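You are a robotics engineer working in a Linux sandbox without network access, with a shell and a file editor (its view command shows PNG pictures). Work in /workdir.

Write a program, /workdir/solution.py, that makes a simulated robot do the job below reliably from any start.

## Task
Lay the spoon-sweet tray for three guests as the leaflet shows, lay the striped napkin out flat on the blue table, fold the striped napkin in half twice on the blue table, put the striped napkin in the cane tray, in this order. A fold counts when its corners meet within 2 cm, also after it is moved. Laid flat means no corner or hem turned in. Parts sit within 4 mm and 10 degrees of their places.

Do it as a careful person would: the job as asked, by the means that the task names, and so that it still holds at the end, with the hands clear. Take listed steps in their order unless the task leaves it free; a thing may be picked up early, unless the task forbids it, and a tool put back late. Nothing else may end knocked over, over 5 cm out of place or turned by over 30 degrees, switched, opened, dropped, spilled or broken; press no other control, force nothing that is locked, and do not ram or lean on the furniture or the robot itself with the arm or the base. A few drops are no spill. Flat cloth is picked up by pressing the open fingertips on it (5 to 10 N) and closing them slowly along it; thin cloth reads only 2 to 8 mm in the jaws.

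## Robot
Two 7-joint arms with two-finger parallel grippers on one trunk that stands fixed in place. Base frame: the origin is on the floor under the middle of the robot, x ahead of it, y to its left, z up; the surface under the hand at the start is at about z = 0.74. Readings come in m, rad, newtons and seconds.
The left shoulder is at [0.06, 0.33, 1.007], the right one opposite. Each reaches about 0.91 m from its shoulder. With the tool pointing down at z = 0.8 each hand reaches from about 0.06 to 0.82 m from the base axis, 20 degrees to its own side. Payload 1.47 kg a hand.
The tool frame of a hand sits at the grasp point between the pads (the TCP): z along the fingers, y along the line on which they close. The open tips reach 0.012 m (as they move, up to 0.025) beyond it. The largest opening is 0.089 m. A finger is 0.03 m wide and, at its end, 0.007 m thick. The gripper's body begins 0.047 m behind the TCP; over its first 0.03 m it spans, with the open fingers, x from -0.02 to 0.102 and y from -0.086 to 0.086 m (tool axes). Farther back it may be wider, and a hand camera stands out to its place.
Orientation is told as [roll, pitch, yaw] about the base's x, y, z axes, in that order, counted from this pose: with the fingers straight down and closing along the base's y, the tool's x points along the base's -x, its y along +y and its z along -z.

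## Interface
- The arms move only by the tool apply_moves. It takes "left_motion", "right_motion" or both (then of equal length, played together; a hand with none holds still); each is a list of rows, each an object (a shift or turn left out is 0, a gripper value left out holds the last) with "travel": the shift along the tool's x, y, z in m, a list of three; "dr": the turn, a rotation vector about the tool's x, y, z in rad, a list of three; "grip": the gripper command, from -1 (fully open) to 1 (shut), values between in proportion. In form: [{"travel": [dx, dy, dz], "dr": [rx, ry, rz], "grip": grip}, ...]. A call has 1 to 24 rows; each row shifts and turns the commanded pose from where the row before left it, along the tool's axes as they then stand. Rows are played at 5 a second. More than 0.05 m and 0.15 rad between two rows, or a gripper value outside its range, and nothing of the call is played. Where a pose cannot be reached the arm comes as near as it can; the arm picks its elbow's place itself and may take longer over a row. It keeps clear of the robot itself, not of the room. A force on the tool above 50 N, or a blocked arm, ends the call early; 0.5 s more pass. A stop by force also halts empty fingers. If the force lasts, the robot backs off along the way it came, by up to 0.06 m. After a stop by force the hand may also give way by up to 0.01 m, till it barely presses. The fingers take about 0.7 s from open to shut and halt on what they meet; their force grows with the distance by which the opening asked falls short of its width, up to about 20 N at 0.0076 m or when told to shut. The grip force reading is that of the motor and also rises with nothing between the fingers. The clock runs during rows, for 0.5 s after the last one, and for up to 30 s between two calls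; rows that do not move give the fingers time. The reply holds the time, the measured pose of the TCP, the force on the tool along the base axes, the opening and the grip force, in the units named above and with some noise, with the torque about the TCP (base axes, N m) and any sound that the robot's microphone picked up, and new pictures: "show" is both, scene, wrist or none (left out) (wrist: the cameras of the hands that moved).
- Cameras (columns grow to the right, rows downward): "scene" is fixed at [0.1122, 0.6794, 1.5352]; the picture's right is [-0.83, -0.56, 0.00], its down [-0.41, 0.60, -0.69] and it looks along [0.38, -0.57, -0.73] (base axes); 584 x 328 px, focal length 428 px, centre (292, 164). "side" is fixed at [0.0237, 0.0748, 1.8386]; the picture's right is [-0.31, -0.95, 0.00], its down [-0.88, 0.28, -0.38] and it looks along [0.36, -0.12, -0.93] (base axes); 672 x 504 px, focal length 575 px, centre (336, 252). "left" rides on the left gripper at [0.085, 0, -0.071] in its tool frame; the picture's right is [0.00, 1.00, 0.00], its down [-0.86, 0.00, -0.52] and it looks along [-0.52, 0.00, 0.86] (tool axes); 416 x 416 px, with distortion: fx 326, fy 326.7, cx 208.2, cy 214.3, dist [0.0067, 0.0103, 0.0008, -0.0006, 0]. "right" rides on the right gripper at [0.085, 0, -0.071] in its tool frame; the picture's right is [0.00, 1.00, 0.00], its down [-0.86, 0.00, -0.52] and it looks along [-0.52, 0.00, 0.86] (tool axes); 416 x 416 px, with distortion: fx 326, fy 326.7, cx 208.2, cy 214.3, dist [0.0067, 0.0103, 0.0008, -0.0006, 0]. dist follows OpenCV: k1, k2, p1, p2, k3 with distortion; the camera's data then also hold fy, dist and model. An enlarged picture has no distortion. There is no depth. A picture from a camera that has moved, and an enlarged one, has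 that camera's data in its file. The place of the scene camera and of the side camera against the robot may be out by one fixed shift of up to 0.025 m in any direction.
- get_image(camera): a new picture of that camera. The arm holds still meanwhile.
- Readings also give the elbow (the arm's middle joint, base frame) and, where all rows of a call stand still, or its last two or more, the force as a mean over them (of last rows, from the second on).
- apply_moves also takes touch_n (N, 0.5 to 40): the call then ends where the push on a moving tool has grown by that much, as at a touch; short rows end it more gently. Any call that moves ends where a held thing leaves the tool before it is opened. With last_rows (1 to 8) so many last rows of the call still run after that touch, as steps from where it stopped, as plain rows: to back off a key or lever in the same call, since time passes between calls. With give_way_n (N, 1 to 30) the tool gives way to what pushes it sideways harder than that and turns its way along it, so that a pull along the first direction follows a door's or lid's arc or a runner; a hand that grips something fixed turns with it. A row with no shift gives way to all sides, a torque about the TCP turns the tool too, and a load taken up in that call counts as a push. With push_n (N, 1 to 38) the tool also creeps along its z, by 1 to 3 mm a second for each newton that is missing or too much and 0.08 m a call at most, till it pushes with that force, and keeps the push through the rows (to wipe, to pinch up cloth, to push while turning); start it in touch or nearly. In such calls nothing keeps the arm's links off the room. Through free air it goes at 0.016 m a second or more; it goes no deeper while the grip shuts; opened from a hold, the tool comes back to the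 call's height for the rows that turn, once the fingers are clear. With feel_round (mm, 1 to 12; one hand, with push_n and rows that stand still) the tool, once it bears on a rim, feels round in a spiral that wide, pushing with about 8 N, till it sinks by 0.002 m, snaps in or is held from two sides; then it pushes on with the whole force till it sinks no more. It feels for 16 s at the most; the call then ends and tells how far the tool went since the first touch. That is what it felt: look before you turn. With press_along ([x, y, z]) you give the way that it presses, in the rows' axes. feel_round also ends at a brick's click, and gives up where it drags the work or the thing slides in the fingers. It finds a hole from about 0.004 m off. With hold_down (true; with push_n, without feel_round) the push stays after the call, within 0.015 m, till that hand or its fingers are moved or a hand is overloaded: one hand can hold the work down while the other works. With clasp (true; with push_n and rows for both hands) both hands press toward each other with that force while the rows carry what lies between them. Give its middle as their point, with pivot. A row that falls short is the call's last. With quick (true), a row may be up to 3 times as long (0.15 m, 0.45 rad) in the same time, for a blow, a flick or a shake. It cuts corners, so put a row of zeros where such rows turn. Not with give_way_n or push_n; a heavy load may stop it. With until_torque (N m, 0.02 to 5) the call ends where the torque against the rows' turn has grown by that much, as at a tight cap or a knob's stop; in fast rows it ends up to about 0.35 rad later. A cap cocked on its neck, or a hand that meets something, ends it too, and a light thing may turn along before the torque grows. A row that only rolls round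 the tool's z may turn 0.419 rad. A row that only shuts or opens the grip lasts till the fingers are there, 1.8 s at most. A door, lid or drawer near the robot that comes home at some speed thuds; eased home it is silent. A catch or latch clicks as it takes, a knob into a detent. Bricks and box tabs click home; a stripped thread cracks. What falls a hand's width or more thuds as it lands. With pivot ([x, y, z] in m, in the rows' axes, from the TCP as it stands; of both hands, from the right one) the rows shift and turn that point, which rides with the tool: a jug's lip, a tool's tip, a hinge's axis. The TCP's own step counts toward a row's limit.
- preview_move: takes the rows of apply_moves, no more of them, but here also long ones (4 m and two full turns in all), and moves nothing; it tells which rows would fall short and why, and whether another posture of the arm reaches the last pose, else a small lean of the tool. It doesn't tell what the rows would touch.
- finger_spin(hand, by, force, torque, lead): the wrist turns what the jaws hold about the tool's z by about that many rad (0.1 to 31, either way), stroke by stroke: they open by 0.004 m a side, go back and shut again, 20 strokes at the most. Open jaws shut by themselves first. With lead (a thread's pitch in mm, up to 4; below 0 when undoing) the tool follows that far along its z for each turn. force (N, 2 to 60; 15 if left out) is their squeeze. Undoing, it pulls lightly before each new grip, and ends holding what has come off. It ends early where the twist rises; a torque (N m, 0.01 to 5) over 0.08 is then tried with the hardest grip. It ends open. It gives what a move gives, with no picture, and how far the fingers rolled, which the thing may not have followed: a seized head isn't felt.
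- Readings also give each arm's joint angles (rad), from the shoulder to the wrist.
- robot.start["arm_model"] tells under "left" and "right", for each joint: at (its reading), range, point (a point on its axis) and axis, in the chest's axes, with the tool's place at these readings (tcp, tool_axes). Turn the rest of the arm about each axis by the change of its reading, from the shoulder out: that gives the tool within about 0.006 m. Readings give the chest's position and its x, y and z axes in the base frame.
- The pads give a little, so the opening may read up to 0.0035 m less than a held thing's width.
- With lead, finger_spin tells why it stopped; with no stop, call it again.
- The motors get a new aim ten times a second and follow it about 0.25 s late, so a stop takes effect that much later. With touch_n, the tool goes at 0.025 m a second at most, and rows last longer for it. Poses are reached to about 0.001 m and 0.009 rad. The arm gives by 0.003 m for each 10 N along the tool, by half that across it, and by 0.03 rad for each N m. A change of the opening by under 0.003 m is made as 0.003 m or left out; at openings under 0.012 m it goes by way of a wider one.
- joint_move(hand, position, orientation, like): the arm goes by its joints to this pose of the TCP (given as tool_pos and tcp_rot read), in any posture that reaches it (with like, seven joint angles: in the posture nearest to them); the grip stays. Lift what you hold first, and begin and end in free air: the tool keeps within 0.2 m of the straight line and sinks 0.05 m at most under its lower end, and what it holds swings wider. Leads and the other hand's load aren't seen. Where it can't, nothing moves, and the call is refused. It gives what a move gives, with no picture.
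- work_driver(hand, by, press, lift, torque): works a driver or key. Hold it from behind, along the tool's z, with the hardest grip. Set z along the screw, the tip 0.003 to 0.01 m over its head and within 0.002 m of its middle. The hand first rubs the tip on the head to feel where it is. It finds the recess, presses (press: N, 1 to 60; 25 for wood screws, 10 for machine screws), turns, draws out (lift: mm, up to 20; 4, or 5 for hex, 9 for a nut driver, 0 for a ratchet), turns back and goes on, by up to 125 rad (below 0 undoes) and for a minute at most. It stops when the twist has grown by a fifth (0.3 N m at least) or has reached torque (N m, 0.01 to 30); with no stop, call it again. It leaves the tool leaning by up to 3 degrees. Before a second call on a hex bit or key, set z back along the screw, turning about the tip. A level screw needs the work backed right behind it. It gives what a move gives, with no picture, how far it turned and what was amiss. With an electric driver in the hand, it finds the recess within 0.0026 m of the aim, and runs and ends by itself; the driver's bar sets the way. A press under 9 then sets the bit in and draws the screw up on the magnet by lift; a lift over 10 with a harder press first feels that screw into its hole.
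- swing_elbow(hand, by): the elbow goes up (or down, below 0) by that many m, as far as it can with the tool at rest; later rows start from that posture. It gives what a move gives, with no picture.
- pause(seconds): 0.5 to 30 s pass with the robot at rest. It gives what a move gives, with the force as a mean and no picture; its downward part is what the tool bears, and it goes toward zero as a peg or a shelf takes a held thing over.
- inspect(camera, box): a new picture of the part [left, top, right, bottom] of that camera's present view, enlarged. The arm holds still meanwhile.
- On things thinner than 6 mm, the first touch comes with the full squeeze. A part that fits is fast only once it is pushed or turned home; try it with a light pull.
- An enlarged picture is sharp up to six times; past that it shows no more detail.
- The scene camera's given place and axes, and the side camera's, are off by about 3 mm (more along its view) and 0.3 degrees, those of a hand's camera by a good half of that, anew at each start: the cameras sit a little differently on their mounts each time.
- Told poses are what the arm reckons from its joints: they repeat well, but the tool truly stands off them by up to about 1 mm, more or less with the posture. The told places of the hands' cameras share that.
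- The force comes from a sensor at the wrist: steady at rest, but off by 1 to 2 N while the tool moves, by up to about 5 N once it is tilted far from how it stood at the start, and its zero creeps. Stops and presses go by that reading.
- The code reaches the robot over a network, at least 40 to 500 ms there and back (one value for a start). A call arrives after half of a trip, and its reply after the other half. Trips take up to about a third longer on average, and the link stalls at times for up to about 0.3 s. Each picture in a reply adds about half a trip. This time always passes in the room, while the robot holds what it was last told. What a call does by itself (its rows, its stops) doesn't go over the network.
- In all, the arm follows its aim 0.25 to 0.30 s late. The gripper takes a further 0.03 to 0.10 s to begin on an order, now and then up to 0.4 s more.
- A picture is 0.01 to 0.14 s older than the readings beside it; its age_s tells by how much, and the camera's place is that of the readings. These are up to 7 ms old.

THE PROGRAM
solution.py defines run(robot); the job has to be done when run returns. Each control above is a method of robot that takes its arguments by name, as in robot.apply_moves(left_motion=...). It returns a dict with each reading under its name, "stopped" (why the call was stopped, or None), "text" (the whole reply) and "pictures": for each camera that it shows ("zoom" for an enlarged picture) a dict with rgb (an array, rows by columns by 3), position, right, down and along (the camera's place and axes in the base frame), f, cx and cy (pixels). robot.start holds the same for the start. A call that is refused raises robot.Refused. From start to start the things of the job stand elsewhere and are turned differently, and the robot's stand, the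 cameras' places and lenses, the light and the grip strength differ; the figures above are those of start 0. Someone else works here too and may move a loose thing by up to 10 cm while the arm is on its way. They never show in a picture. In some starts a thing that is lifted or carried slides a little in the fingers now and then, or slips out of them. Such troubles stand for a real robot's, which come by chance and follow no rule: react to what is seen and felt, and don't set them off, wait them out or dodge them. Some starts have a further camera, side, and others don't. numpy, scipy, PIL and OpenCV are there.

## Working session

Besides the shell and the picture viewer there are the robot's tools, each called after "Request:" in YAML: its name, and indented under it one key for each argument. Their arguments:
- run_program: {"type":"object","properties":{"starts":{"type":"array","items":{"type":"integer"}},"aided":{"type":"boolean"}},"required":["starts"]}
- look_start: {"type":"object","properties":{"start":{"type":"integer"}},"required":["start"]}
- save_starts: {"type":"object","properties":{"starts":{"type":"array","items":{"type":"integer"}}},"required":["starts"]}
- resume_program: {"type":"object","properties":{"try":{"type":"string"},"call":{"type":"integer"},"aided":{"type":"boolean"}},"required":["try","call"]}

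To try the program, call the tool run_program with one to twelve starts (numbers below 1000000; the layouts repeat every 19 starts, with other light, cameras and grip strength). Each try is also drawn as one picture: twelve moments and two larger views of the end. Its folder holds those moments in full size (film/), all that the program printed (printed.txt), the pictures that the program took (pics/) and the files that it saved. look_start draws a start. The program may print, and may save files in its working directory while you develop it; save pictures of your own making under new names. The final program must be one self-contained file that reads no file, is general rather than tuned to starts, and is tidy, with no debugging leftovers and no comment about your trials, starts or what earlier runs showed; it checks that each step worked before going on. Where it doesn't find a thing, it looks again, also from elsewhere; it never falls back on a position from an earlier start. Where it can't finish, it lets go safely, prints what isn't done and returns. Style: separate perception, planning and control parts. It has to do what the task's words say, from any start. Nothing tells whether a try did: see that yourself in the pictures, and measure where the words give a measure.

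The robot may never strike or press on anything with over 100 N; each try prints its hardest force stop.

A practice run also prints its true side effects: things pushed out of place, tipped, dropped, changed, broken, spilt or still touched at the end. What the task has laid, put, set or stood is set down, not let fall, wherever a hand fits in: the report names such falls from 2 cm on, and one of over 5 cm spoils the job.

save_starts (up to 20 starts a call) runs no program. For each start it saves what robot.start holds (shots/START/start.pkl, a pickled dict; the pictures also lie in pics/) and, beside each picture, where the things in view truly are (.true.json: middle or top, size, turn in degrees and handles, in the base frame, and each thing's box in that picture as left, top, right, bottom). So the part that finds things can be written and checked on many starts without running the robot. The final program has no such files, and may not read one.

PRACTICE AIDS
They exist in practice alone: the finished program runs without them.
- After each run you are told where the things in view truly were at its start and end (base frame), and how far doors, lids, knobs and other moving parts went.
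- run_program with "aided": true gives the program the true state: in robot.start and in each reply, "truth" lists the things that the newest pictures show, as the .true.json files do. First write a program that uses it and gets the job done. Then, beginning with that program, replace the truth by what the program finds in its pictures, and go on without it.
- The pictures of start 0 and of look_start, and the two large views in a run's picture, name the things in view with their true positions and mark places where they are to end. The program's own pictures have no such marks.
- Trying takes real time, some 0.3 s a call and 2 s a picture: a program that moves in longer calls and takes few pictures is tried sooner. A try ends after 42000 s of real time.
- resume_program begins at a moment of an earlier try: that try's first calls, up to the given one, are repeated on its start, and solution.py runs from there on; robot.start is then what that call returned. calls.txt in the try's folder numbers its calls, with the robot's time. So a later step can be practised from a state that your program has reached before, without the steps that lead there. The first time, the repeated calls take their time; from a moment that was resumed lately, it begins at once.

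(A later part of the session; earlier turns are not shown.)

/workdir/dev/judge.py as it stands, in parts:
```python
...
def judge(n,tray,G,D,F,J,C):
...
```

```bash
cd /workdir; ls; ls dev | head -100; cat dev/judge.py; cat dev/j080.py | head -20; cmp solution.py dev/old/final_081.py && echo same; wc solution.py
```

```text
dev
layouts.pk
pics
runs
shots
solution.py
start0
v
_var.py
base.py
best.pk
build.py
cam.py
cl.py
corn.pk
cs.sh
debug.py
e1.py
e2.py
e3.py
e4.py
ed.py
f.sh
flat.pk
j078.py
j080.py
judge.py
layouts.pk
lib.py
m1.py
m2.py
m3.py
m4.py
m5.py
m6.py
m7.py
m8.py
maps.py
mk.sh
mk2.py
mock.py
mont.py
moves.py
n1.py
n2.py
n3.py
old
ortho.py
p1_geometry.py
p2_perception.py
p2b_napkin.py
p3_planning.py
p3b_napkin.py
p4_control.py
p5_tray.py
p6_napkin.py
p9_run.py
pk.py
raw.py
s.py
snaps.py
state_157.pk
state_220.pk
state_221.pk
state_271.pk
state_p304.pk
sum.sh
t1.py
t10.py
t100.py
t101.py
t102.py
t103.py
t104.py
t105.py
t106.py
t107.py
t108.py
t109.py
t11.py
t110.py
t111.py
t112.py
t113.py
t114.py
t115.py
t116.py
t117.py
t118.py
t119.py
t12.py
t120.py
t121.py
t122.py
t123.py
t124.py
t125.py
t126.py
t127.py
t13.py
t14.py
t15.py
t16.py
t17.py
t18.py
t19.py
t2.py
t20.py
import numpy as np
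def judge(n,tray,G,D,F,J,C):
    c,s=np.cos(np.radians(tray[2])),np.sin(np.radians(tray[2])); R=np.array([[c,-s],[s,c]]); loc=lambda P:(np.array(P)[:,:2]-tray[:2])@R
    seats={'g':[(x,35.9) for x in (25,-40,-105)],'d':[(x,-34.1) for x in (25,-40,-105)],'f':[(99.1+x,-35.7) for x in(-24,0,24)],'j':[(100,35.9)]}
    out=[]
    for k,P in zip('gdfj',(G,D,F,[J])):
        o=[min((p-np.array(q) for q in seats[k]),key=np.linalg.norm) for p in loc(P)]
        out.append(k+' '+' '.join('%.1f'%np.linalg.norm(e) if k!='f' else '(%.1f,%.1f)'%tuple(e) for e in o))
    C=np.array(C,float); d=C[:,None]-C
    print(n,'E3 %.1f E2 %.1f'%(np.linalg.norm(d,axis=-1).max(),np.linalg.norm(d[...,:2],axis=-1).max()),'|',' | '.join(out),'| yaw',[int((f[2]-tray[2]+90)%180-90) for f in F])
from judge import *
judge(374,(459,54,-85),[(497,33),(486,162),(491,98)],[(423,93),(416,157),(430,27)],[(428,-24,-85),(437,-71,-85),(435,-47,-85)],(505,-40),[(306,-510,746),(309,-511,751),(304,-511,752),(314,-518,754)])
judge(375,(490,220,-82),[(529,201),(521,264),(511,328)],[(442,321),(452,256),(459,191)],[(467,142,98),(473,94,-82),(470,118,-82)],(541,126),[(244,-334,746),(242,-332,747),(244,-334,752),(244,-336,746)])
judge(376,(659,56,-92),[(695,95),(698,160),(693,31)],[(627,98),(623,33),(629,163)],[(616,-42,-92),(617,-17,-92),(615,-66,88)],(690,-44),[(499,-538,748),(490,-536,748),(493,-533,757),(499,-539,747)])
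judge(377,(589,185,-93),[(625,158),(628,224),(631,288)],[(561,292),(559,227),(555,162)],[(548,111,-93),(550,65,-93),(551,88,-93)],(620,84),[(482,-484,751),(492,-468,751),(485,-481,756),(479,-482,755)])
judge(378,(507,156,-95),[(545,193),(539,128),(552,258)],[(477,199),(481,264),(472,134)],[(465,61,85),(462,37,-95),(467,85,-95)],(534,54),[(318,-494,751),(311,-497,746),(307,-493,749),(316,-493,750)])
judge(379,(610,44,-83),[(640,88),(632,152),(649,23)],[(563,145),(579,14),(571,79)],[(585,-34,97),(590,-82,97),(587,-58,-83)],(657,-51),[(562,-611,750),(555,-600,748),(557,-604,752),(570,-608,752)])
judge(380,(605,72,-98),[(655,170),(647,105),(638,41)],[(586,179),(577,114),(568,51)],[(561,1,82),(555,-46,-98),(558,-22,-98)],(627,-31),[(455,-541,748),(452,-546,746),(452,-543,750),(456,-544,746)])
judge(381,(639,168,-98),[(672,138),(682,201),(691,265)],[(603,148),(621,276),(612,212)],[(590,74,82),(588,51,-98),(595,99,-98)],(661,63),[(526,-446,746),(530,-448,748),(531,-448,752),(532,-447,746)])
judge(382,(552,145,-79),[(581,190),(569,254),(591,126)],[(501,241),(523,113),(511,176)],[(533,65,101),(541,18,-79),(537,42,-79)],(605,52),[(459,-512,751),(469,-507,755),(466,-509,746),(471,-506,747)])
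judge(383,(547,307,179),[(652,270),(522,271),(587,270)],[(588,339),(652,338),(523,341)],[(425,347,179),(472,346,-1),(448,347,-1)],(447,272),[(539,-499,748),(539,-483,755),(545,-494,759),(538,-495,747)])
judge(384,(659,162,-85),[(684,271),(690,205),(696,141)],[(622,200),(616,263),(629,135)],[(634,60,95),(636,36,-85),(632,84,-85)],(705,66),[(564,-550,755),(566,-536,746),(563,-553,747),(562,-554,752)])
judge(385,(500,162,-88),[(538,139),(535,203),(532,269)],[(462,267),(468,136),(465,202)],[(465,85,-88),(470,37,-88),(470,61,-88)],(540,64),[(326,-475,750),(335,-471,752),(326,-471,746),(327,-473,749)])
same
  2692  16310 139913 solution.py
```

```bash
cd /workdir; ls -d runs/081* ; for d in runs/081*; do echo "== $d"; wc -c $d/printed.txt; cat $d/printed.txt | head -5; tail -1 $d/calls.txt | cut -c1-200; done; ls runs/081_386* 
```

```text
runs/081_start386
runs/081_start387
runs/081_start388
runs/081_start389
runs/081_start390
runs/081_start391
runs/081_start392
runs/081_start393
runs/081_start394
runs/081_start395
runs/081_start396
runs/081_start397
== runs/081_start386
0 runs/081_start386/printed.txt
523 1181.1 s apply_moves
== runs/081_start387
0 runs/081_start387/printed.txt
739 1690.1 s apply_moves
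== runs/081_start388
0 runs/081_start388/printed.txt
1148 2753.1 s apply_moves
== runs/081_start389
0 runs/081_start389/printed.txt
585 1368.9 s apply_moves
== runs/081_start390
0 runs/081_start390/printed.txt
808 1860.7 s apply_moves
== runs/081_start391
0 runs/081_start391/printed.txt
1099 2409.1 s apply_moves
== runs/081_start392
0 runs/081_start392/printed.txt
1166 2781.2 s apply_moves
== runs/081_start393
0 runs/081_start393/printed.txt
753 1601.2 s apply_moves
== runs/081_start394
0 runs/081_start394/printed.txt
1467 3650.2 s apply_moves
== runs/081_start395
0 runs/081_start395/printed.txt
563 1095.8 s joint_move
== runs/081_start396
0 runs/081_start396/printed.txt
619 1259.4 s apply_moves
== runs/081_start397
0 runs/081_start397/printed.txt
798 1758.2 s apply_movesls: cannot access 'runs/081_386*': No such file or directory
```

```bash
cd /workdir/dev; cat > j081.py <<'E'
from judge import *
judge(386,(587,133,97),[(548,153),(556,87),(565,23)],[(626,97),(634,33),(616,162)],[(609,259,97),(615,212,-83),(612,236,-83)],(538,228),[(570,-559,746),(572,-557,747),(572,-559,751),(579,-558,746)])
judge(387,(590,126,-176),[(633,93),(698,98),(567,89)],[(562,159),(628,163),(692,169)],[(488,157,-176),(512,159,4),(465,155,4)],(494,83),[(424,-470,751),(426,-473,751),(428,-474,754),(428,-474,750)])
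judge(388,(651,208,82),[(620,239),(602,109),(611,174)],[(681,163),(672,99),(689,229)],[(699,301,-98),(701,325,82),(695,277,82)],(629,311),[(383,-386,759),(379,-385,749),(379,-388,748),(384,-390,746)])
judge(389,(475,110,83),[(427,10),(443,140),(434,74)],[(504,66),(495,3),(512,131)],[(525,205,83),(522,180,-97),(527,227,-97)],(451,215),[(439,-568,748),(439,-565,749),(445,-565,752),(443,-572,747)])
judge(390,(490,172,93),[(454,194),(460,66),(456,129)],[(531,67),(523,197),(525,134)],[(522,296,93),(524,249,-87),(522,272,-87)],(448,268),[(241,-481,758),(236,-478,749),(236,-485,747),(238,-486,746)])
judge(391,(482,72,94),[(445,95),(450,30),(454,-35)],[(523,-31),(515,100),(520,36)],[(513,174,94),(515,150,-86),(512,197,-86)],(441,171),[(286,-629,757),(291,-625,746),(289,-624,750),(289,-626,751)])
judge(392,(576,188,-91),[(612,227),(615,292),(612,162)],[(546,294),(542,164),(543,229)],[(539,89,89),(539,65,-91),(538,113,-91)],(609,87),[(358,-396,754),(365,-397,754),(355,-398,756),(355,-395,755)])
judge(393,(460,54,-85),[(498,31),(487,161),(492,97)],[(423,89),(416,154),(428,26)],[(429,-24,-85),(438,-72,-85),(435,-47,-85)],(505,-43),[(309,-509,746),(311,-507,747),(311,-506,751),(311,-515,746)])
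judge(394,(490,220,-82),[(529,199),(520,264),(510,329)],[(441,319),(450,256),(460,191)],[(466,142,98),(473,94,-82),(470,118,-82)],(540,127),[(245,-332,746),(244,-329,753),(242,-334,756),(256,-327,752)])
judge(395,(659,56,-92),[(696,94),(698,161),(693,29)],[(626,97),(624,33),(628,163)],[(617,-41,-92),(618,-17,-92),(616,-65,89)],(692,-44),[(498,-538,750),(509,-539,756),(500,-536,746),(501,-534,750)])
judge(396,(589,185,-93),[(625,159),(626,225),(630,289)],[(559,291),(558,225),(554,160)],[(547,113,-93),(549,64,-93),(551,87,-93)],(620,83),[(484,-482,752),(491,-481,746),(482,-480,749),(475,-481,750)])
judge(397,(506,156,-95),[(546,193),(541,127),(553,259)],[(476,199),(483,263),(469,136)],[(464,61,85),(462,37,-95),(466,85,-95)],(533,53),[(314,-496,746),(325,-488,749),(314,-498,760),(314,-502,746)])
E
python3 j081.py; cd ..; ls runs/081_start394 | head -20; grep -nE "open\(|np\.load|pickle|imwrite|truth|TODO|debug|start [0-9]|trial" solution.py | head
```

```text
386 E3 9.1 E2 9.1 | g 0.5 1.9 1.6 | d 0.5 0.4 1.8 | f (-0.7,-1.5) (-0.1,-1.7) (0.1,-1.7) | j 1.2 | yaw [0, 0, 0]
387 E3 6.4 E2 5.7 | g 0.6 0.9 0.8 | d 1.0 0.5 1.7 | f (0.5,-2.3) (0.4,-2.7) (-0.4,-1.9) | j 1.3 | yaw [0, 0, 0]
388 E3 13.6 E2 7.1 | g 1.6 1.2 1.3 | d 1.9 1.9 1.2 | f (-0.3,1.1) (-0.3,2.5) (-0.6,1.7) | j 1.1 | yaw [0, 0, 0]
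389 E3 8.8 E2 8.1 | g 0.5 1.0 0.8 | d 0.1 1.7 0.4 | f (1.3,-2.3) (0.1,-2.4) (-0.6,-1.7) | j 1.5 | yaw [0, 0, 0]
390 E3 13.3 E2 8.2 | g 1.6 0.8 1.2 | d 2.4 1.8 1.2 | f (-0.9,-2.7) (0.0,-2.3) (-0.9,-1.5) | j 2.2 | yaw [0, 0, 0]
391 E3 12.7 E2 6.4 | g 0.8 1.1 0.5 | d 0.7 1.0 1.9 | f (0.5,-2.3) (0.4,-2.7) (-0.5,-2.9) | j 2.5 | yaw [0, 0, 0]
392 E3 10.2 E2 10.2 | g 0.7 1.3 0.7 | d 2.3 0.7 0.6 | f (0.5,0.4) (0.5,0.9) (0.6,-1.0) | j 1.2 | yaw [0, 0, 0]
393 E3 10.3 E2 9.0 | g 1.2 0.8 0.3 | d 1.9 1.9 0.2 | f (-0.1,-2.0) (0.5,2.8) (-0.7,2.0) | j 0.7 | yaw [0, 0, 0]
394 E3 16.2 E2 15.7 | g 1.2 0.6 0.9 | d 0.7 1.3 0.6 | f (-1.2,1.1) (-0.7,1.3) (-0.9,1.7) | j 1.2 | yaw [0, 0, 0]
395 E3 13.8 E2 11.0 | g 0.8 1.4 1.3 | d 0.4 0.8 1.1 | f (-0.7,-2.9) (-0.7,-2.7) (-0.7,-3.1) | j 1.3 | yaw [0, 0, 1]
396 E3 16.5 E2 16.0 | g 1.7 2.2 1.1 | d 1.6 2.0 1.9 | f (-1.0,-2.5) (-0.2,2.1) (0.8,2.9) | j 0.5 | yaw [0, 0, 0]
397 E3 18.5 E2 17.8 | g 0.8 1.7 2.6 | d 0.5 1.9 2.1 | f (-0.8,2.1) (-0.7,2.2) (-0.9,2.0) | j 0.3 | yaw [0, 0, 0]
calls.txt
film
film.png
pics
printed.txt
solution.py
1384:    def shift_to_open(self, hand, pose, wider):
1424:        opened = poses[-1].moved(pinch.shift_to_open(hand, poses[-1], WIDER_TO_SPREAD))
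2461:        shifts = {hand: pinch.shift_to_open(hand, self.arms.pose(hand), wider) for hand, pinch in carry.pinches.items()}
```

View /workdir/runs/081_start394/film.png

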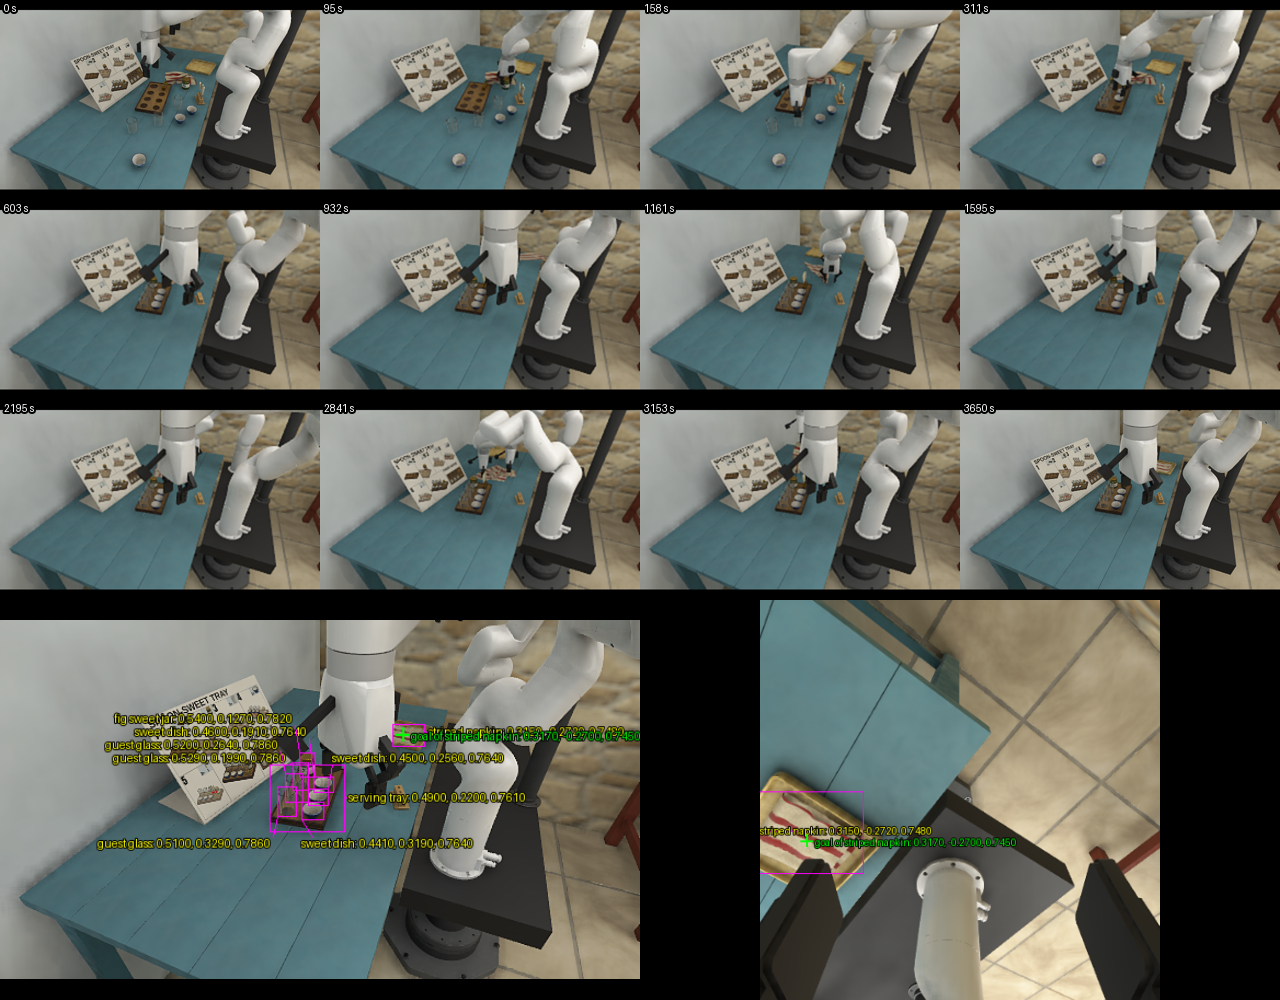

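View /workdir/runs/081_start397/film.png

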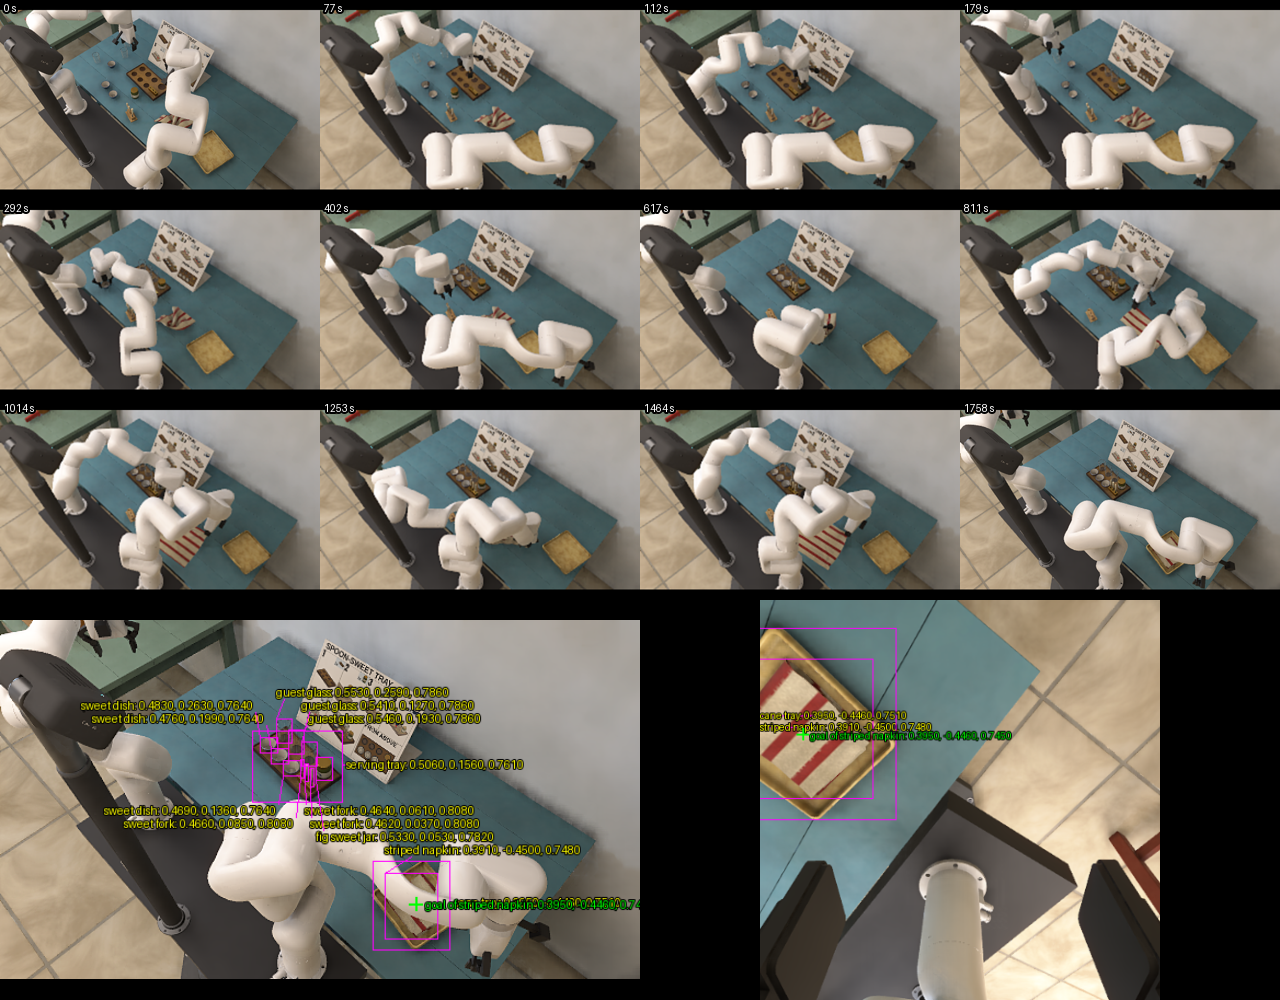

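```bash
cd /workdir; for d in runs/081*; do echo "$d $(ls $d/pics/*.png | wc -l) zoom $(ls $d/pics/*zoom*.png 2>/dev/null | wc -l)"; done; ls runs/081_start395/pics | grep png | tr '\n' ' '; echo; awk '{print $4}' runs/081_start395/calls.txt | sort | uniq -c; cat runs/081_start395/pics/$(ls runs/081_start395/pics | grep json | tail -3 | head -1)
```

```text
runs/081_start386 87 zoom 2
runs/081_start387 125 zoom 3
runs/081_start388 188 zoom 8
runs/081_start389 106 zoom 3
runs/081_start390 132 zoom 5
runs/081_start391 169 zoom 8
runs/081_start392 188 zoom 8
runs/081_start393 152 zoom 2
runs/081_start394 242 zoom 12
runs/081_start395 97 zoom 4
runs/081_start396 103 zoom 4
runs/081_start397 127 zoom 3
000_left.png 000_right.png 000_scene.png 000_side.png 006_left.png 009_left.png 011_left.png 014_left.png 016_left.png 018_left.png 021_left.png 025_right.png 028_right.png 030_right.png 033_right.png 038_left.png 040_left.png 043_left.png 045_left.png 048_left.png 051_left.png 059_left.png 072_left.png 075_left.png 087_left.png 106_left.png 109_left.png 117_left.png 140_left.png 143_left.png 151_left.png 159_left.png 161_left.png 172_left.png 179_left.png 181_left.png 188_left.png 195_left.png 197_left.png 204_left.png 215_left.png 217_left.png 220_right.png 223_right.png 226_right.png 229_right.png 232_right.png 236_right.png 246_right.png 250_right.png 274_right.png 281_right.png 283_right.png 308_right.png 315_right.png 317_right.png 343_right.png 346_right.png 356_right.png 359_right.png 361_right.png 371_right.png 374_right.png 389_right.png 394_right.png 411_right.png 413_right.png 417_right.png 431_right.png 433_right.png 437_right.png 452_right.png 454_right.png 471_right.png 476_right.png 489_right.png 492_right.png 500_right.png 511_right.png 512_zoom.png 514_zoom.png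 517_right.png 523_right.png 524_zoom.png 526_zoom.png 530_right.png 539_right.png 541_right.png 550_right.png 552_right.png 559_right.png 566_right.png 568_right.png 577_right.png 579_right.png 598_right.png 616_right.png 
    465 apply_moves
     89 get_image
      4 inspect
      3 joint_move
      2 swing_elbow
{"position": [0.6479, -0.0268, 1.0509], "right": [0.4575, -0.8892, -0.005], "down": [-0.8708, -0.4492, 0.1999], "along": [-0.18, -0.0871, -0.9798], "f": 326.0, "cx": 208.2, "cy": 214.3, "fy": 326.7, "dist": [0.0067, 0.0103, 0.0008, -0.0006, 0], "model": "radial", "age_s": 0.119}
```

```bash
cd /workdir; grep -n "^class \|^def \|    def " solution.py | sed -n '150,260p'; sed -n '2640,2692p' solution.py
```

```text
1311:    def between(left, right):
1314:    def end(self, hand):
1317:    def moved(self, ahead, height, tilt=0.0):
1320:    def pose(self, hand, turn):
1324:def hoist(first, last):
1331:def touching_down(last, way, length, run, dip=0.008):
1337:def drape(last, way, length, run, dip=0.008):
1344:def over_edge(table, last, length, aside=0.0):
1362:def room_along(lines, solids):
1368:def room_to_land(lines, solids):
1374:class Pinch:
1381:    def pose(self, hand):
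1384:    def shift_to_open(self, hand, pose, wider):
1389:def pinch_near(cloth, xy, closing, style):
1399:class Carry:
1407:    def start_pose(self, hand):
1410:    def poses(self, lines):
1414:def plan_carry(pinches, first, up, down, solids):
1439:def plan_tug(cloth, tip, style, hanging, site, solids):
1456:def hem_pinches(cloth, hem, style):
1467:def plan_spreading(cloth, left, right, style, site, table, solids):
1486:class Stroke:
1493:def plan_wipe(flaw, solids):
1508:def plan_sliding(stops, table, solids):
1521:def turning_at(xy, turn):
1526:def edge_merit(cloth, a, b):
1537:def is_among(tip, spots):
1541:def choose_tug(cloth, shunned, first, *setting):
1544:    def merit(tip):
1555:def choose_spreading(cloth, shunned, stuck, style, site, table, solids):
1558:    def merit(pair):
1576:def plan_flip(cloth, flaw, site, solids):
1594:def middle_line(cloth):
1602:def plan_fold(cloth, site, table, solids):
1629:def scoop_pose(point, yaw, lean, opening=0.0):
1635:def plan_scoop(handle):
1642:def plan_turnover(handle, length):
1649:def plan_hoisting(handle):
1656:def plan_stowing(basket, solids, length=HANGING_DIAGONAL):
1673:def plan_fetching(stripes, basket, site, solids):
1692:def grip_command(opening):
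1696:def row_between(a, b):
1700:class Arms:
1703:    def __init__(self, robot):
1707:    def pose(self, hand):
1713:    def opening(self, hand):
1716:    def squeeze(self, hand):
1719:    def force(self, hand):
1722:    def play(self, rows, **options):
1730:    def rows(self, ways, speed, opening=None):
1747:    def follow(self, ways, speed=0.22, opening=None, **options):
1756:    def follow_through(self, ways, speed):
1763:    def go(self, hand, *poses, **options):
1766:    def settle(self, hand, pose, point=(0.0, 0.0, 0.0), tolerance=0.0004):
1775:    def set_opening(self, hands, opening, rows=2, **options):
1781:    def rest(self, seconds=0.5):
1784:    def raise_elbow(self, hand):
1795:    def unwind(self, hand):
1807:    def picture(self, hand, box=None):
1813:class Setback(Exception):
1817:def persist(complaint, step, *arguments, attempts=6):
1827:class Bench:
1830:    def __init__(self, robot):
1836:    def look(self, hand, box=None):
1842:    def travel(self, hand, goal, opening=None, load=np.zeros((0, 3))):
1856:    def park(self, hand):
1861:    def take_turn(self, hand):
1865:    def survey(self):
1881:    def calibrate(self, hand, tray):
1898:    def let_go(self, hand, opening):
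1905:    def stand_down(self):
1916:def ring(count, radii, stride):
1928:class Hold:
1937:class TrayLayer:
1940:    def __init__(self, bench):
1944:    def lay(self):
1957:    def all_seated(self):
1977:    def fork_order(self):
1983:    def seat_part(self, kind, place):
2005:    def stand_fork(self, slot):
2018:    def rocking_pose(self, slot):
2023:    def rock_fork(self, slot):
2029:        def push(shift):
2049:    def shift_handle(self, slot, way):
2059:    def straighten_forks(self):
2082:    def stand_up(self, part):
2109:    def widens_ahead(self, hand, way):
2119:    def move(self, part, goal):
2128:    def hover_over(self, mark, part, goal):
2149:    def pick(self, mark, part, goal):
2171:    def in_hand(self, hold):
2177:    def check_hold(self, hold):
2187:    def held_over(self, hold, goal, height, offset=(0.0, 0.0), turn=0.0):
2193:    def sight_tines(self, hold):
2207:    def aim(self, hold, goal, rim):
2221:    def probe(self, hold, start, lowest):
2231:    def put(self, hold, goal):
2266:    def set_down(self, hold, pose, lift):
2277:    def put_back(self, hold):
2288:class NapkinFolder:
2291:    def __init__(self, bench, check_tray):
2298:    def tidy_away(self):
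2305:    def fold_and_stow(self):
2323:    def is_smooth(self, cloth):
2328:    def corners_meet(self, cloth):
2336:    def mend_corner(self, cloth):
2346:    def give_up_folds(self, cloth):
2354:    def others(self):
2357:    def plan_room(self):
2366:    def make_room(self):
2370:    def find_basket(self):
        self.give_up_folds(cloth)
        raise Setback("the jaws missed it")

    def work_upper_finger(self, opening, rows):
        """Opens or shuts the right hand's leaning jaws with the lower fingertip staying where it is."""
        arms = self.arms
        openings, lower = np.linspace(arms.opening("right"), opening, rows + 1), -np.sign(arms.pose("right").R[2, 1])
        tips = np.array([(0.0, lower * width / 2, tip_length(width)) for width in openings])
        arms.play({"right": [{"travel": (before - after).tolist(), "grip": grip_command(width)}
                             for before, after, width in zip(tips, tips[1:], openings[1:])] + [STILL] * 2})

    def let_go_of_corner(self):
        self.work_upper_finger(0.018, 3)
        pose, way_out = self.arms.pose("right"), ((0.022, 0.012), (0.05, 0.03), (0.06, 0.08))
        self.arms.go("right", *(pose.moved(-back * unit(pose.lean), up) for back, up in way_out), speed=0.06)

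    def lay_in_basket(self):
        arms, scene = self.arms, self.scene
        yaw = bearing(scene.basket.xy - SHOULDER["right"][:2]) + 1.3
        arms.go("right", viewing_pose(lifted(scene.basket.xy, 0), 0.38, yaw, CAMERA_PITCH), speed=0.12)
        pose, length = arms.pose("right"), HANGING_DIAGONAL + 0.03
        hanging = Thing(Kind("napkin", (0.1, 0.025), 0.0, length), pose.xy, pose.yaw, pose.height - length)
        scene.refresh(self.bench.look("right"), scene.basket, [hanging], least_shift=0.004)
        stroke = plan_stowing(scene.basket, self.others())
        arms.follow_through({"right": [stroke.poses[0].at_height(max(stroke.poses[0].height, pose.height)), *stroke.poses]}, 0.1)
        self.let_go_of_corner()

    def fetch(self):
        """Takes the napkin back to its site, if it lies on the cane tray."""
        self.spines = []
        self.make_room()
        stripes = stripes_in(self.find_basket(), self.scene)
        if stripes:
            carry = plan_fetching(stripes, self.scene.basket, self.site, self.others())
            self.pinch_up(None, carry)
            self.trace(carry, carry.up + carry.down)
            self.undo_pinches(carry)
            self.scene.napkin = self.site.xy


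def run(robot):
    bench, steps = Bench(robot), ["the tray is not laid", "the napkin is not laid flat, folded and stowed"]
    try:
        bench.survey()
        tray = TrayLayer(bench)
        tray.lay()
        steps.pop(0)
        NapkinFolder(bench, tray.straighten_forks).tidy_away()
        tray.straighten_forks()
    except (Trouble, robot.Refused) as trouble:
        print(f"Not done: {', and '.join(steps)} ({trouble}).")
    finally:
        bench.stand_down()
```

```bash
cd /workdir; sed -n '2288,2460p' solution.py; sed -n 1,40p dev/lib.py; cat dev/ortho.py | head -40
```

```text
class NapkinFolder:
    """Spreads the napkin, folds it twice and lays it in the cane tray."""

    def __init__(self, bench, check_tray):
        self.bench, self.arms, self.scene, self.check_tray = bench, bench.arms, bench.scene, check_tray
        self.site = self.pivot = self.basket_home = self.basket_aside = self.doubted = None
        self.shunned, self.wiped, self.spines = [], [], []
        self.last_share, self.may_turn, self.flipped = None, True, False
        self.stalls = self.nearly_flat = self.vain_wipes = self.refolds = 0

    def tidy_away(self):
        self.plan_room()
        try:
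            self.fold_and_stow()
        finally:
            persist("the cane tray is not back in its place", self.slide_basket, self.basket_home)

    def fold_and_stow(self):
        """Goes on from each shape that looks right, and back to spreading from any other."""
        for _ in range(ROUNDS):
            self.make_room()
            cloth, folds = self.view(), len(self.spines)
            try:
                if not cloth.lies_folded(folds, 0.002 * (folds == 0 and self.nearly_flat > 12)) or folds == 2 and not self.is_smooth(cloth):
                    (self.give_up_folds if folds else self.flatten)(cloth)
                elif folds < 2:
                    (self.fold_across if folds else self.fold)(cloth)
                elif not self.corners_meet(cloth):
                    self.mend_corner(cloth)
                else:
                    return self.stow(cloth)
            except Setback as setback:
                continue
        raise Trouble("the napkin is not " + ("laid flat and folded", "folded twice", "in the cane tray")[len(self.spines)])

    def is_smooth(self, cloth):
        """Takes a close look at the napkin folded twice."""
        corner = corner_handle(cloth, self.spines)
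        return cloth.lies_smooth(self.bench.look("right", cloth.view.square_round(cloth.box().corners())), corner.xy, corner.inward)

    def corners_meet(self, cloth):
        """Looks into the open corner at a slant. The reserve that is asked for shrinks with each new folding."""
        corner = corner_handle(cloth, self.spines)
        self.bench.travel("right", viewing_pose(corner.point(0.012, 0.006), 0.22, corner.inward, 0.9), MAX_OPENING)
        view = self.bench.look("right", cloth.view.middle_square(0.2)).without(self.scene.solids())
        self.rise(["right"])
        return corner_gap(view, corner.xy) < WIDEST_GAP + 0.001 * self.refolds

    def mend_corner(self, cloth):
        """Wipes out over the open corner; where that has not helped, the napkin is folded anew."""
        corner = corner_handle(cloth, self.spines)
        flaw = Flaw(corner.xy, -heading(corner.inward), 0.0)
        wipe = plan_wipe(flaw, self.scene.solids())
        if wipe.margin > 0 and not self.wiped:
            return self.wipe(cloth, flaw, wipe)
        self.refolds += 1
        self.give_up_folds(cloth)

    def give_up_folds(self, cloth):
        """Slides a napkin that is folded amiss back from the table's edge, to be spread again by its open corners."""
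        self.shunned = [corner for spine in self.spines for corner in cloth.corners_toward(spine)]
        self.spines, self.wiped, self.stalls, self.may_turn = [], [], 0, True
        stops = [xy for xy in lane(self.scene.table)[::-1] if xy[1] > cloth.centre[1] + 0.03]
        if stops:
            self.slide(cloth, [(xy, 0.0) for xy in (*stops, folding_place(self.site))])

    def others(self):
        return [solid for solid in self.scene.solids() if solid is not self.scene.basket]

    def plan_room(self):
        """Chooses where the napkin is to lie, and where the cane tray is to stand for the time being."""
        bench, scene = self.bench, self.scene
        bench.take_turn("right")
        bench.calibrate("right", scene.basket)
        self.site, self.basket_home = plan_site(scene.table, self.others()), scene.basket.xy.copy()
        self.pivot = plan_pivot(self.site, self.others())
        self.basket_aside = scene.basket.xy + plan_shift(scene.basket, self.site, self.pivot, scene.table, self.others())

    def make_room(self):
        if dist(self.scene.basket.xy, self.basket_aside) > 0.016:
            persist("the cane tray is in the napkin's way", self.slide_basket, self.basket_aside)

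    def find_basket(self):
        bench, scene = self.bench, self.scene
        bench.take_turn("right")
        bench.travel("right", overview_pose("right", scene.basket.xy, 0.33), MAX_OPENING)
        view = bench.look("right")
        if not scene.refresh(view, scene.basket):
            bench.survey()
            raise Setback("the cane tray is not where it was")
        return view

    def slide_basket(self, goal):
        arms, bench = self.arms, self.bench
        for _ in range(3):
            stripes, basket = stripes_in(self.find_basket(), self.scene), self.scene.basket
            shift = goal - basket.xy
            if np.linalg.norm(shift) < 0.012:
                return
            grasp = rim_grasp(basket, shift, self.others(), stripes)
            bench.travel("right", grasp.at_height(0.08), 0.022)
            arms.go("right", grasp.at_height(0.055))
            if arms.go("right", grasp, touch_n=5) == "done":
                arms.set_opening(["right"], 0.0, rows=4)
                if arms.opening("right") > 0.003:
                    arms.go("right", arms.pose("right").moved(shift), speed=0.1)
                    basket.xy = basket.xy + arms.pose("right").xy - grasp.xy
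                arms.set_opening(["right"], 0.016)
            arms.go("right", arms.pose("right").at_height(0.09))
        raise Setback("it does not follow the hand")

    def view(self):
        """Looks down on the napkin, from other places again until all of it is in the picture."""
        bench, scene = self.bench, self.scene
        for turn in (0.0, 0.0, 0.7, -0.7, 0.0):
            bench.take_turn("right")
            bench.travel("right", overview_pose("right", scene.napkin, 0.46, turn), MAX_OPENING)
            self.arms.unwind("right")
            cloth = Cloth([bench.look("right")], Grid.around(scene.napkin, 0.3, 0.001), scene)
            if cloth.found:
                scene.napkin = cloth.centre
            else:
                bench.survey()
            if cloth.whole:
                return cloth
        raise Trouble("the napkin is not to be seen in full")

    def touch_down(self, hand):
        """Lowers the fingertips until they touch close over the table."""
        for _ in range(3):
            self.arms.go(hand, self.arms.pose(hand).at_height(0.015), speed=0.02, touch_n=2)
            if self.arms.pose(hand).height < TIP_LENGTH + 0.007:
                return
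        if self.arms.pose(hand).height > TIP_LENGTH + 0.013 and self.arms.opening(hand) > 0.03:
            self.rise([hand for hand in HANDS if self.arms.pose(hand).height < 0.1])
            self.bench.survey()
            raise Setback("the fingers met something")

    def work_jaws(self, shifts, opening, push, rows):
        """Opens or shuts jaws that press on the table, while the hands shift over it."""
        arms = self.arms
        for hand in shifts:
            self.touch_down(hand)
        ramps = {hand: np.linspace(grip_command(arms.opening(hand)), grip_command(opening), rows + 1)[1:] for hand in shifts}
        steps = {hand: [*(shift @ arms.pose(hand).R[:2, :2] / rows).tolist(), 0.0] for hand, shift in shifts.items()}
        arms.play({hand: [STILL] * int(push / 5 + 1) + [{"grip": float(grip), "travel": steps[hand]} for grip in ramp]
                   for hand, ramp in ramps.items()}, push_n=push)

    def come_over(self, cloth, poses, opening):
        """Brings the hands close over poses on the cloth, if it still lies as it was seen."""
        hands = sorted(poses, reverse=True)
        for hand in hands:
            self.bench.travel(hand, poses[hand].at_height(0.13 if reach_margin(hand, poses[hand]) > 0.02 else 0.075), opening)
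        if cloth and not cloth.same_as(self.doubted) and not cloth.agrees_with(self.bench.look(hands[0]), self.scene):
            self.doubted = cloth
            raise Setback("it was moved")
        self.doubted = None
        self.arms.follow({hand: [poses[hand].at_height(0.042)] for hand in hands}, speed=0.12)

    def pinch_up(self, cloth, carry):
        """Pinches the cloth where a carry begins."""
        arms, hands, style = self.arms, list(carry.pinches), next(iter(carry.pinches.values())).style
        self.come_over(cloth, {hand: carry.start_pose(hand) for hand in hands}, style.opening)
        self.work_jaws({hand: pinch.shift for hand, pinch in carry.pinches.items()}, 0.0, style.push, round(style.opening / 0.005))
        if arms.readings["stopped"]:
            arms.set_opening(hands, 0.0, rows=3, push_n=style.push)
        if min(arms.opening(hand) for hand in hands) < 0.0006:
            self.undo_pinches(carry)
            raise Setback("the jaws missed it")

    def undo_pinches(self, carry, wider=0.0):
        """Opens the jaws on the table, so that the cloth between the fingers lies flat again."""
        opening = next(iter(carry.pinches.values())).style.opening
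import glob,pickle,sys,os
_src=''.join(open(f).read() for f in sorted(glob.glob('/workdir/dev/p[0-9]*.py'),key=lambda f:f.replace('_','0')))
def note(*a): print(*a)
exec(compile(_src,'src','exec'))
np.set_printoptions(precision=4,suppress=True,linewidth=200)
def load(f,mount=np.zeros(6)):
    p=pickle.load(open(f,'rb')); h=p['camera']
    class R: start=p['readings']
    A=Arms(R); v=View(p,h,A.pose(h),A.opening(h),mount); v.file=f; v.truth=p['truth']; return v
def views(d,mount=np.zeros(6)): return [load(f,mount) for f in sorted(glob.glob(f'/workdir/runs/{d}/c*.pkl'))]
def known(V,name):
    o={}
    for v in V:
        for t in v.truth or []:
            if t['name']==name and 'centre' in t: o[tuple(t['centre'])]=t
    return list(o.values())
def montage(T,cols,out='/workdir/v/a.png'):
    T=list(T)
    while len(T)%cols: T.append(T[0]*0)
    cv2.imwrite(out,np.vstack([np.hstack(T[i:i+cols]) for i in range(0,len(T),cols)])[...,::-1])
def plane(v,o,a,b,ha,hb,res,step=0.01,grid=0.3):
    S,T=np.meshgrid(np.arange(-ha,ha,res),np.arange(hb,-hb,-res))
    uv=v.project(np.array(o)+S[...,None]*np.array(a)+T[...,None]*np.array(b)).astype(np.float32)
    im=cv2.remap(v.picture['rgb'],uv,None,cv2.INTER_CUBIC); ov=im.copy()
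    for k in range(-40,41):
        u=int(round((k*step+ha)/res)); w=int(round((hb-k*step)/res)); col=(255,0,0) if k==0 else (255,255,0) if k%5==0 else (255,255,255)
        cv2.line(ov,(u,0),(u,5000),col,1); cv2.line(ov,(0,w),(5000,w),col,1)
    return cv2.addWeighted(im,1-grid,ov,grid,0)
def overlay(v,things,scale=1.0,label=''):
    im=v.picture['rgb'].copy(); im[v.clear==0]=(im[v.clear==0]*0.6+(0,0,60)).astype(np.uint8); im=cv2.resize(im,None,fx=scale,fy=scale,interpolation=cv2.INTER_CUBIC if scale>=1 else cv2.INTER_AREA)
    for t in things:
        (pts,nrm,h,rays),n=sight_edges(v,t,0.002); r=misfit(v,(pts,nrm,h,rays),t)
        for e in t.kind.edges:
            P=t.outward(e.points); N=e.normals@turn2(t.yaw).T; H=t.lift+e.height
            for u in v.project(lifted(P,H)): cv2.circle(im,tuple(((u+0.5)*scale).astype(int).tolist()),1,(255,0,0),-1)
        for u,a in zip(v.project(lifted(t.outward(pts),h+t.lift)),r): cv2.circle(im,tuple(((u+0.5)*scale).astype(int).tolist()),1,(0,255,0) if abs(a)<1.5 else (255,255,0),-1)
    cv2.putText(im,v.file.split('/')[-1][:-4]+' '+label,(4,14),0,0.45,(255,255,0),1)
    return im
def refreshes(d,pat='*'):
    out=[]
import sys; sys.path.insert(0,'/workdir/dev')
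from cam import *
out,cols=sys.argv[1],int(sys.argv[2]); tiles=[]
for f in sys.argv[3:]:
    p=pickle.load(open(f,'rb'))
    n=[t for t in (p.get('truth') or []) if t['name']=='striped napkin']
    if n: c=n[0]['centre']
    else: c=p['position']+p['along']*(0.74-p['position'][2])/p['along'][2]
    H=0.2
    im=ortho(p,c,H,0.001,0.742)[:400,:400].copy()
    if n:
        for i,k in enumerate(n[0]['own_corners']):
            u,v=int((c[1]+H-k[1])*1000),int((c[0]+H-k[0])*1000)
            cv2.circle(im,(u,v),4,(0,255,0),1); cv2.putText(im,f'{i}:{(k[2]-0.74)*1000:.0f}',(u+5,v),0,0.45,(255,255,0),1)
        cv2.putText(im,str(n[0]['lies_open']),(5,390),0,0.5,(255,255,255),1)
    cv2.putText(im,'/'.join(f.split('/')[-2:])[:-4],(5,15),0,0.5,(255,255,255),1)
    tiles.append(im)
while len(tiles)%cols: tiles.append(tiles[0]*0)
W=np.vstack([np.hstack(tiles[i:i+cols]) for i in range(0,len(tiles),cols)])[...,::-1]
if W.shape[1]>1600: W=cv2.resize(W,None,fx=1600/W.shape[1],fy=1600/W.shape[1],interpolation=cv2.INTER_AREA)
cv2.imwrite(out,W)
```

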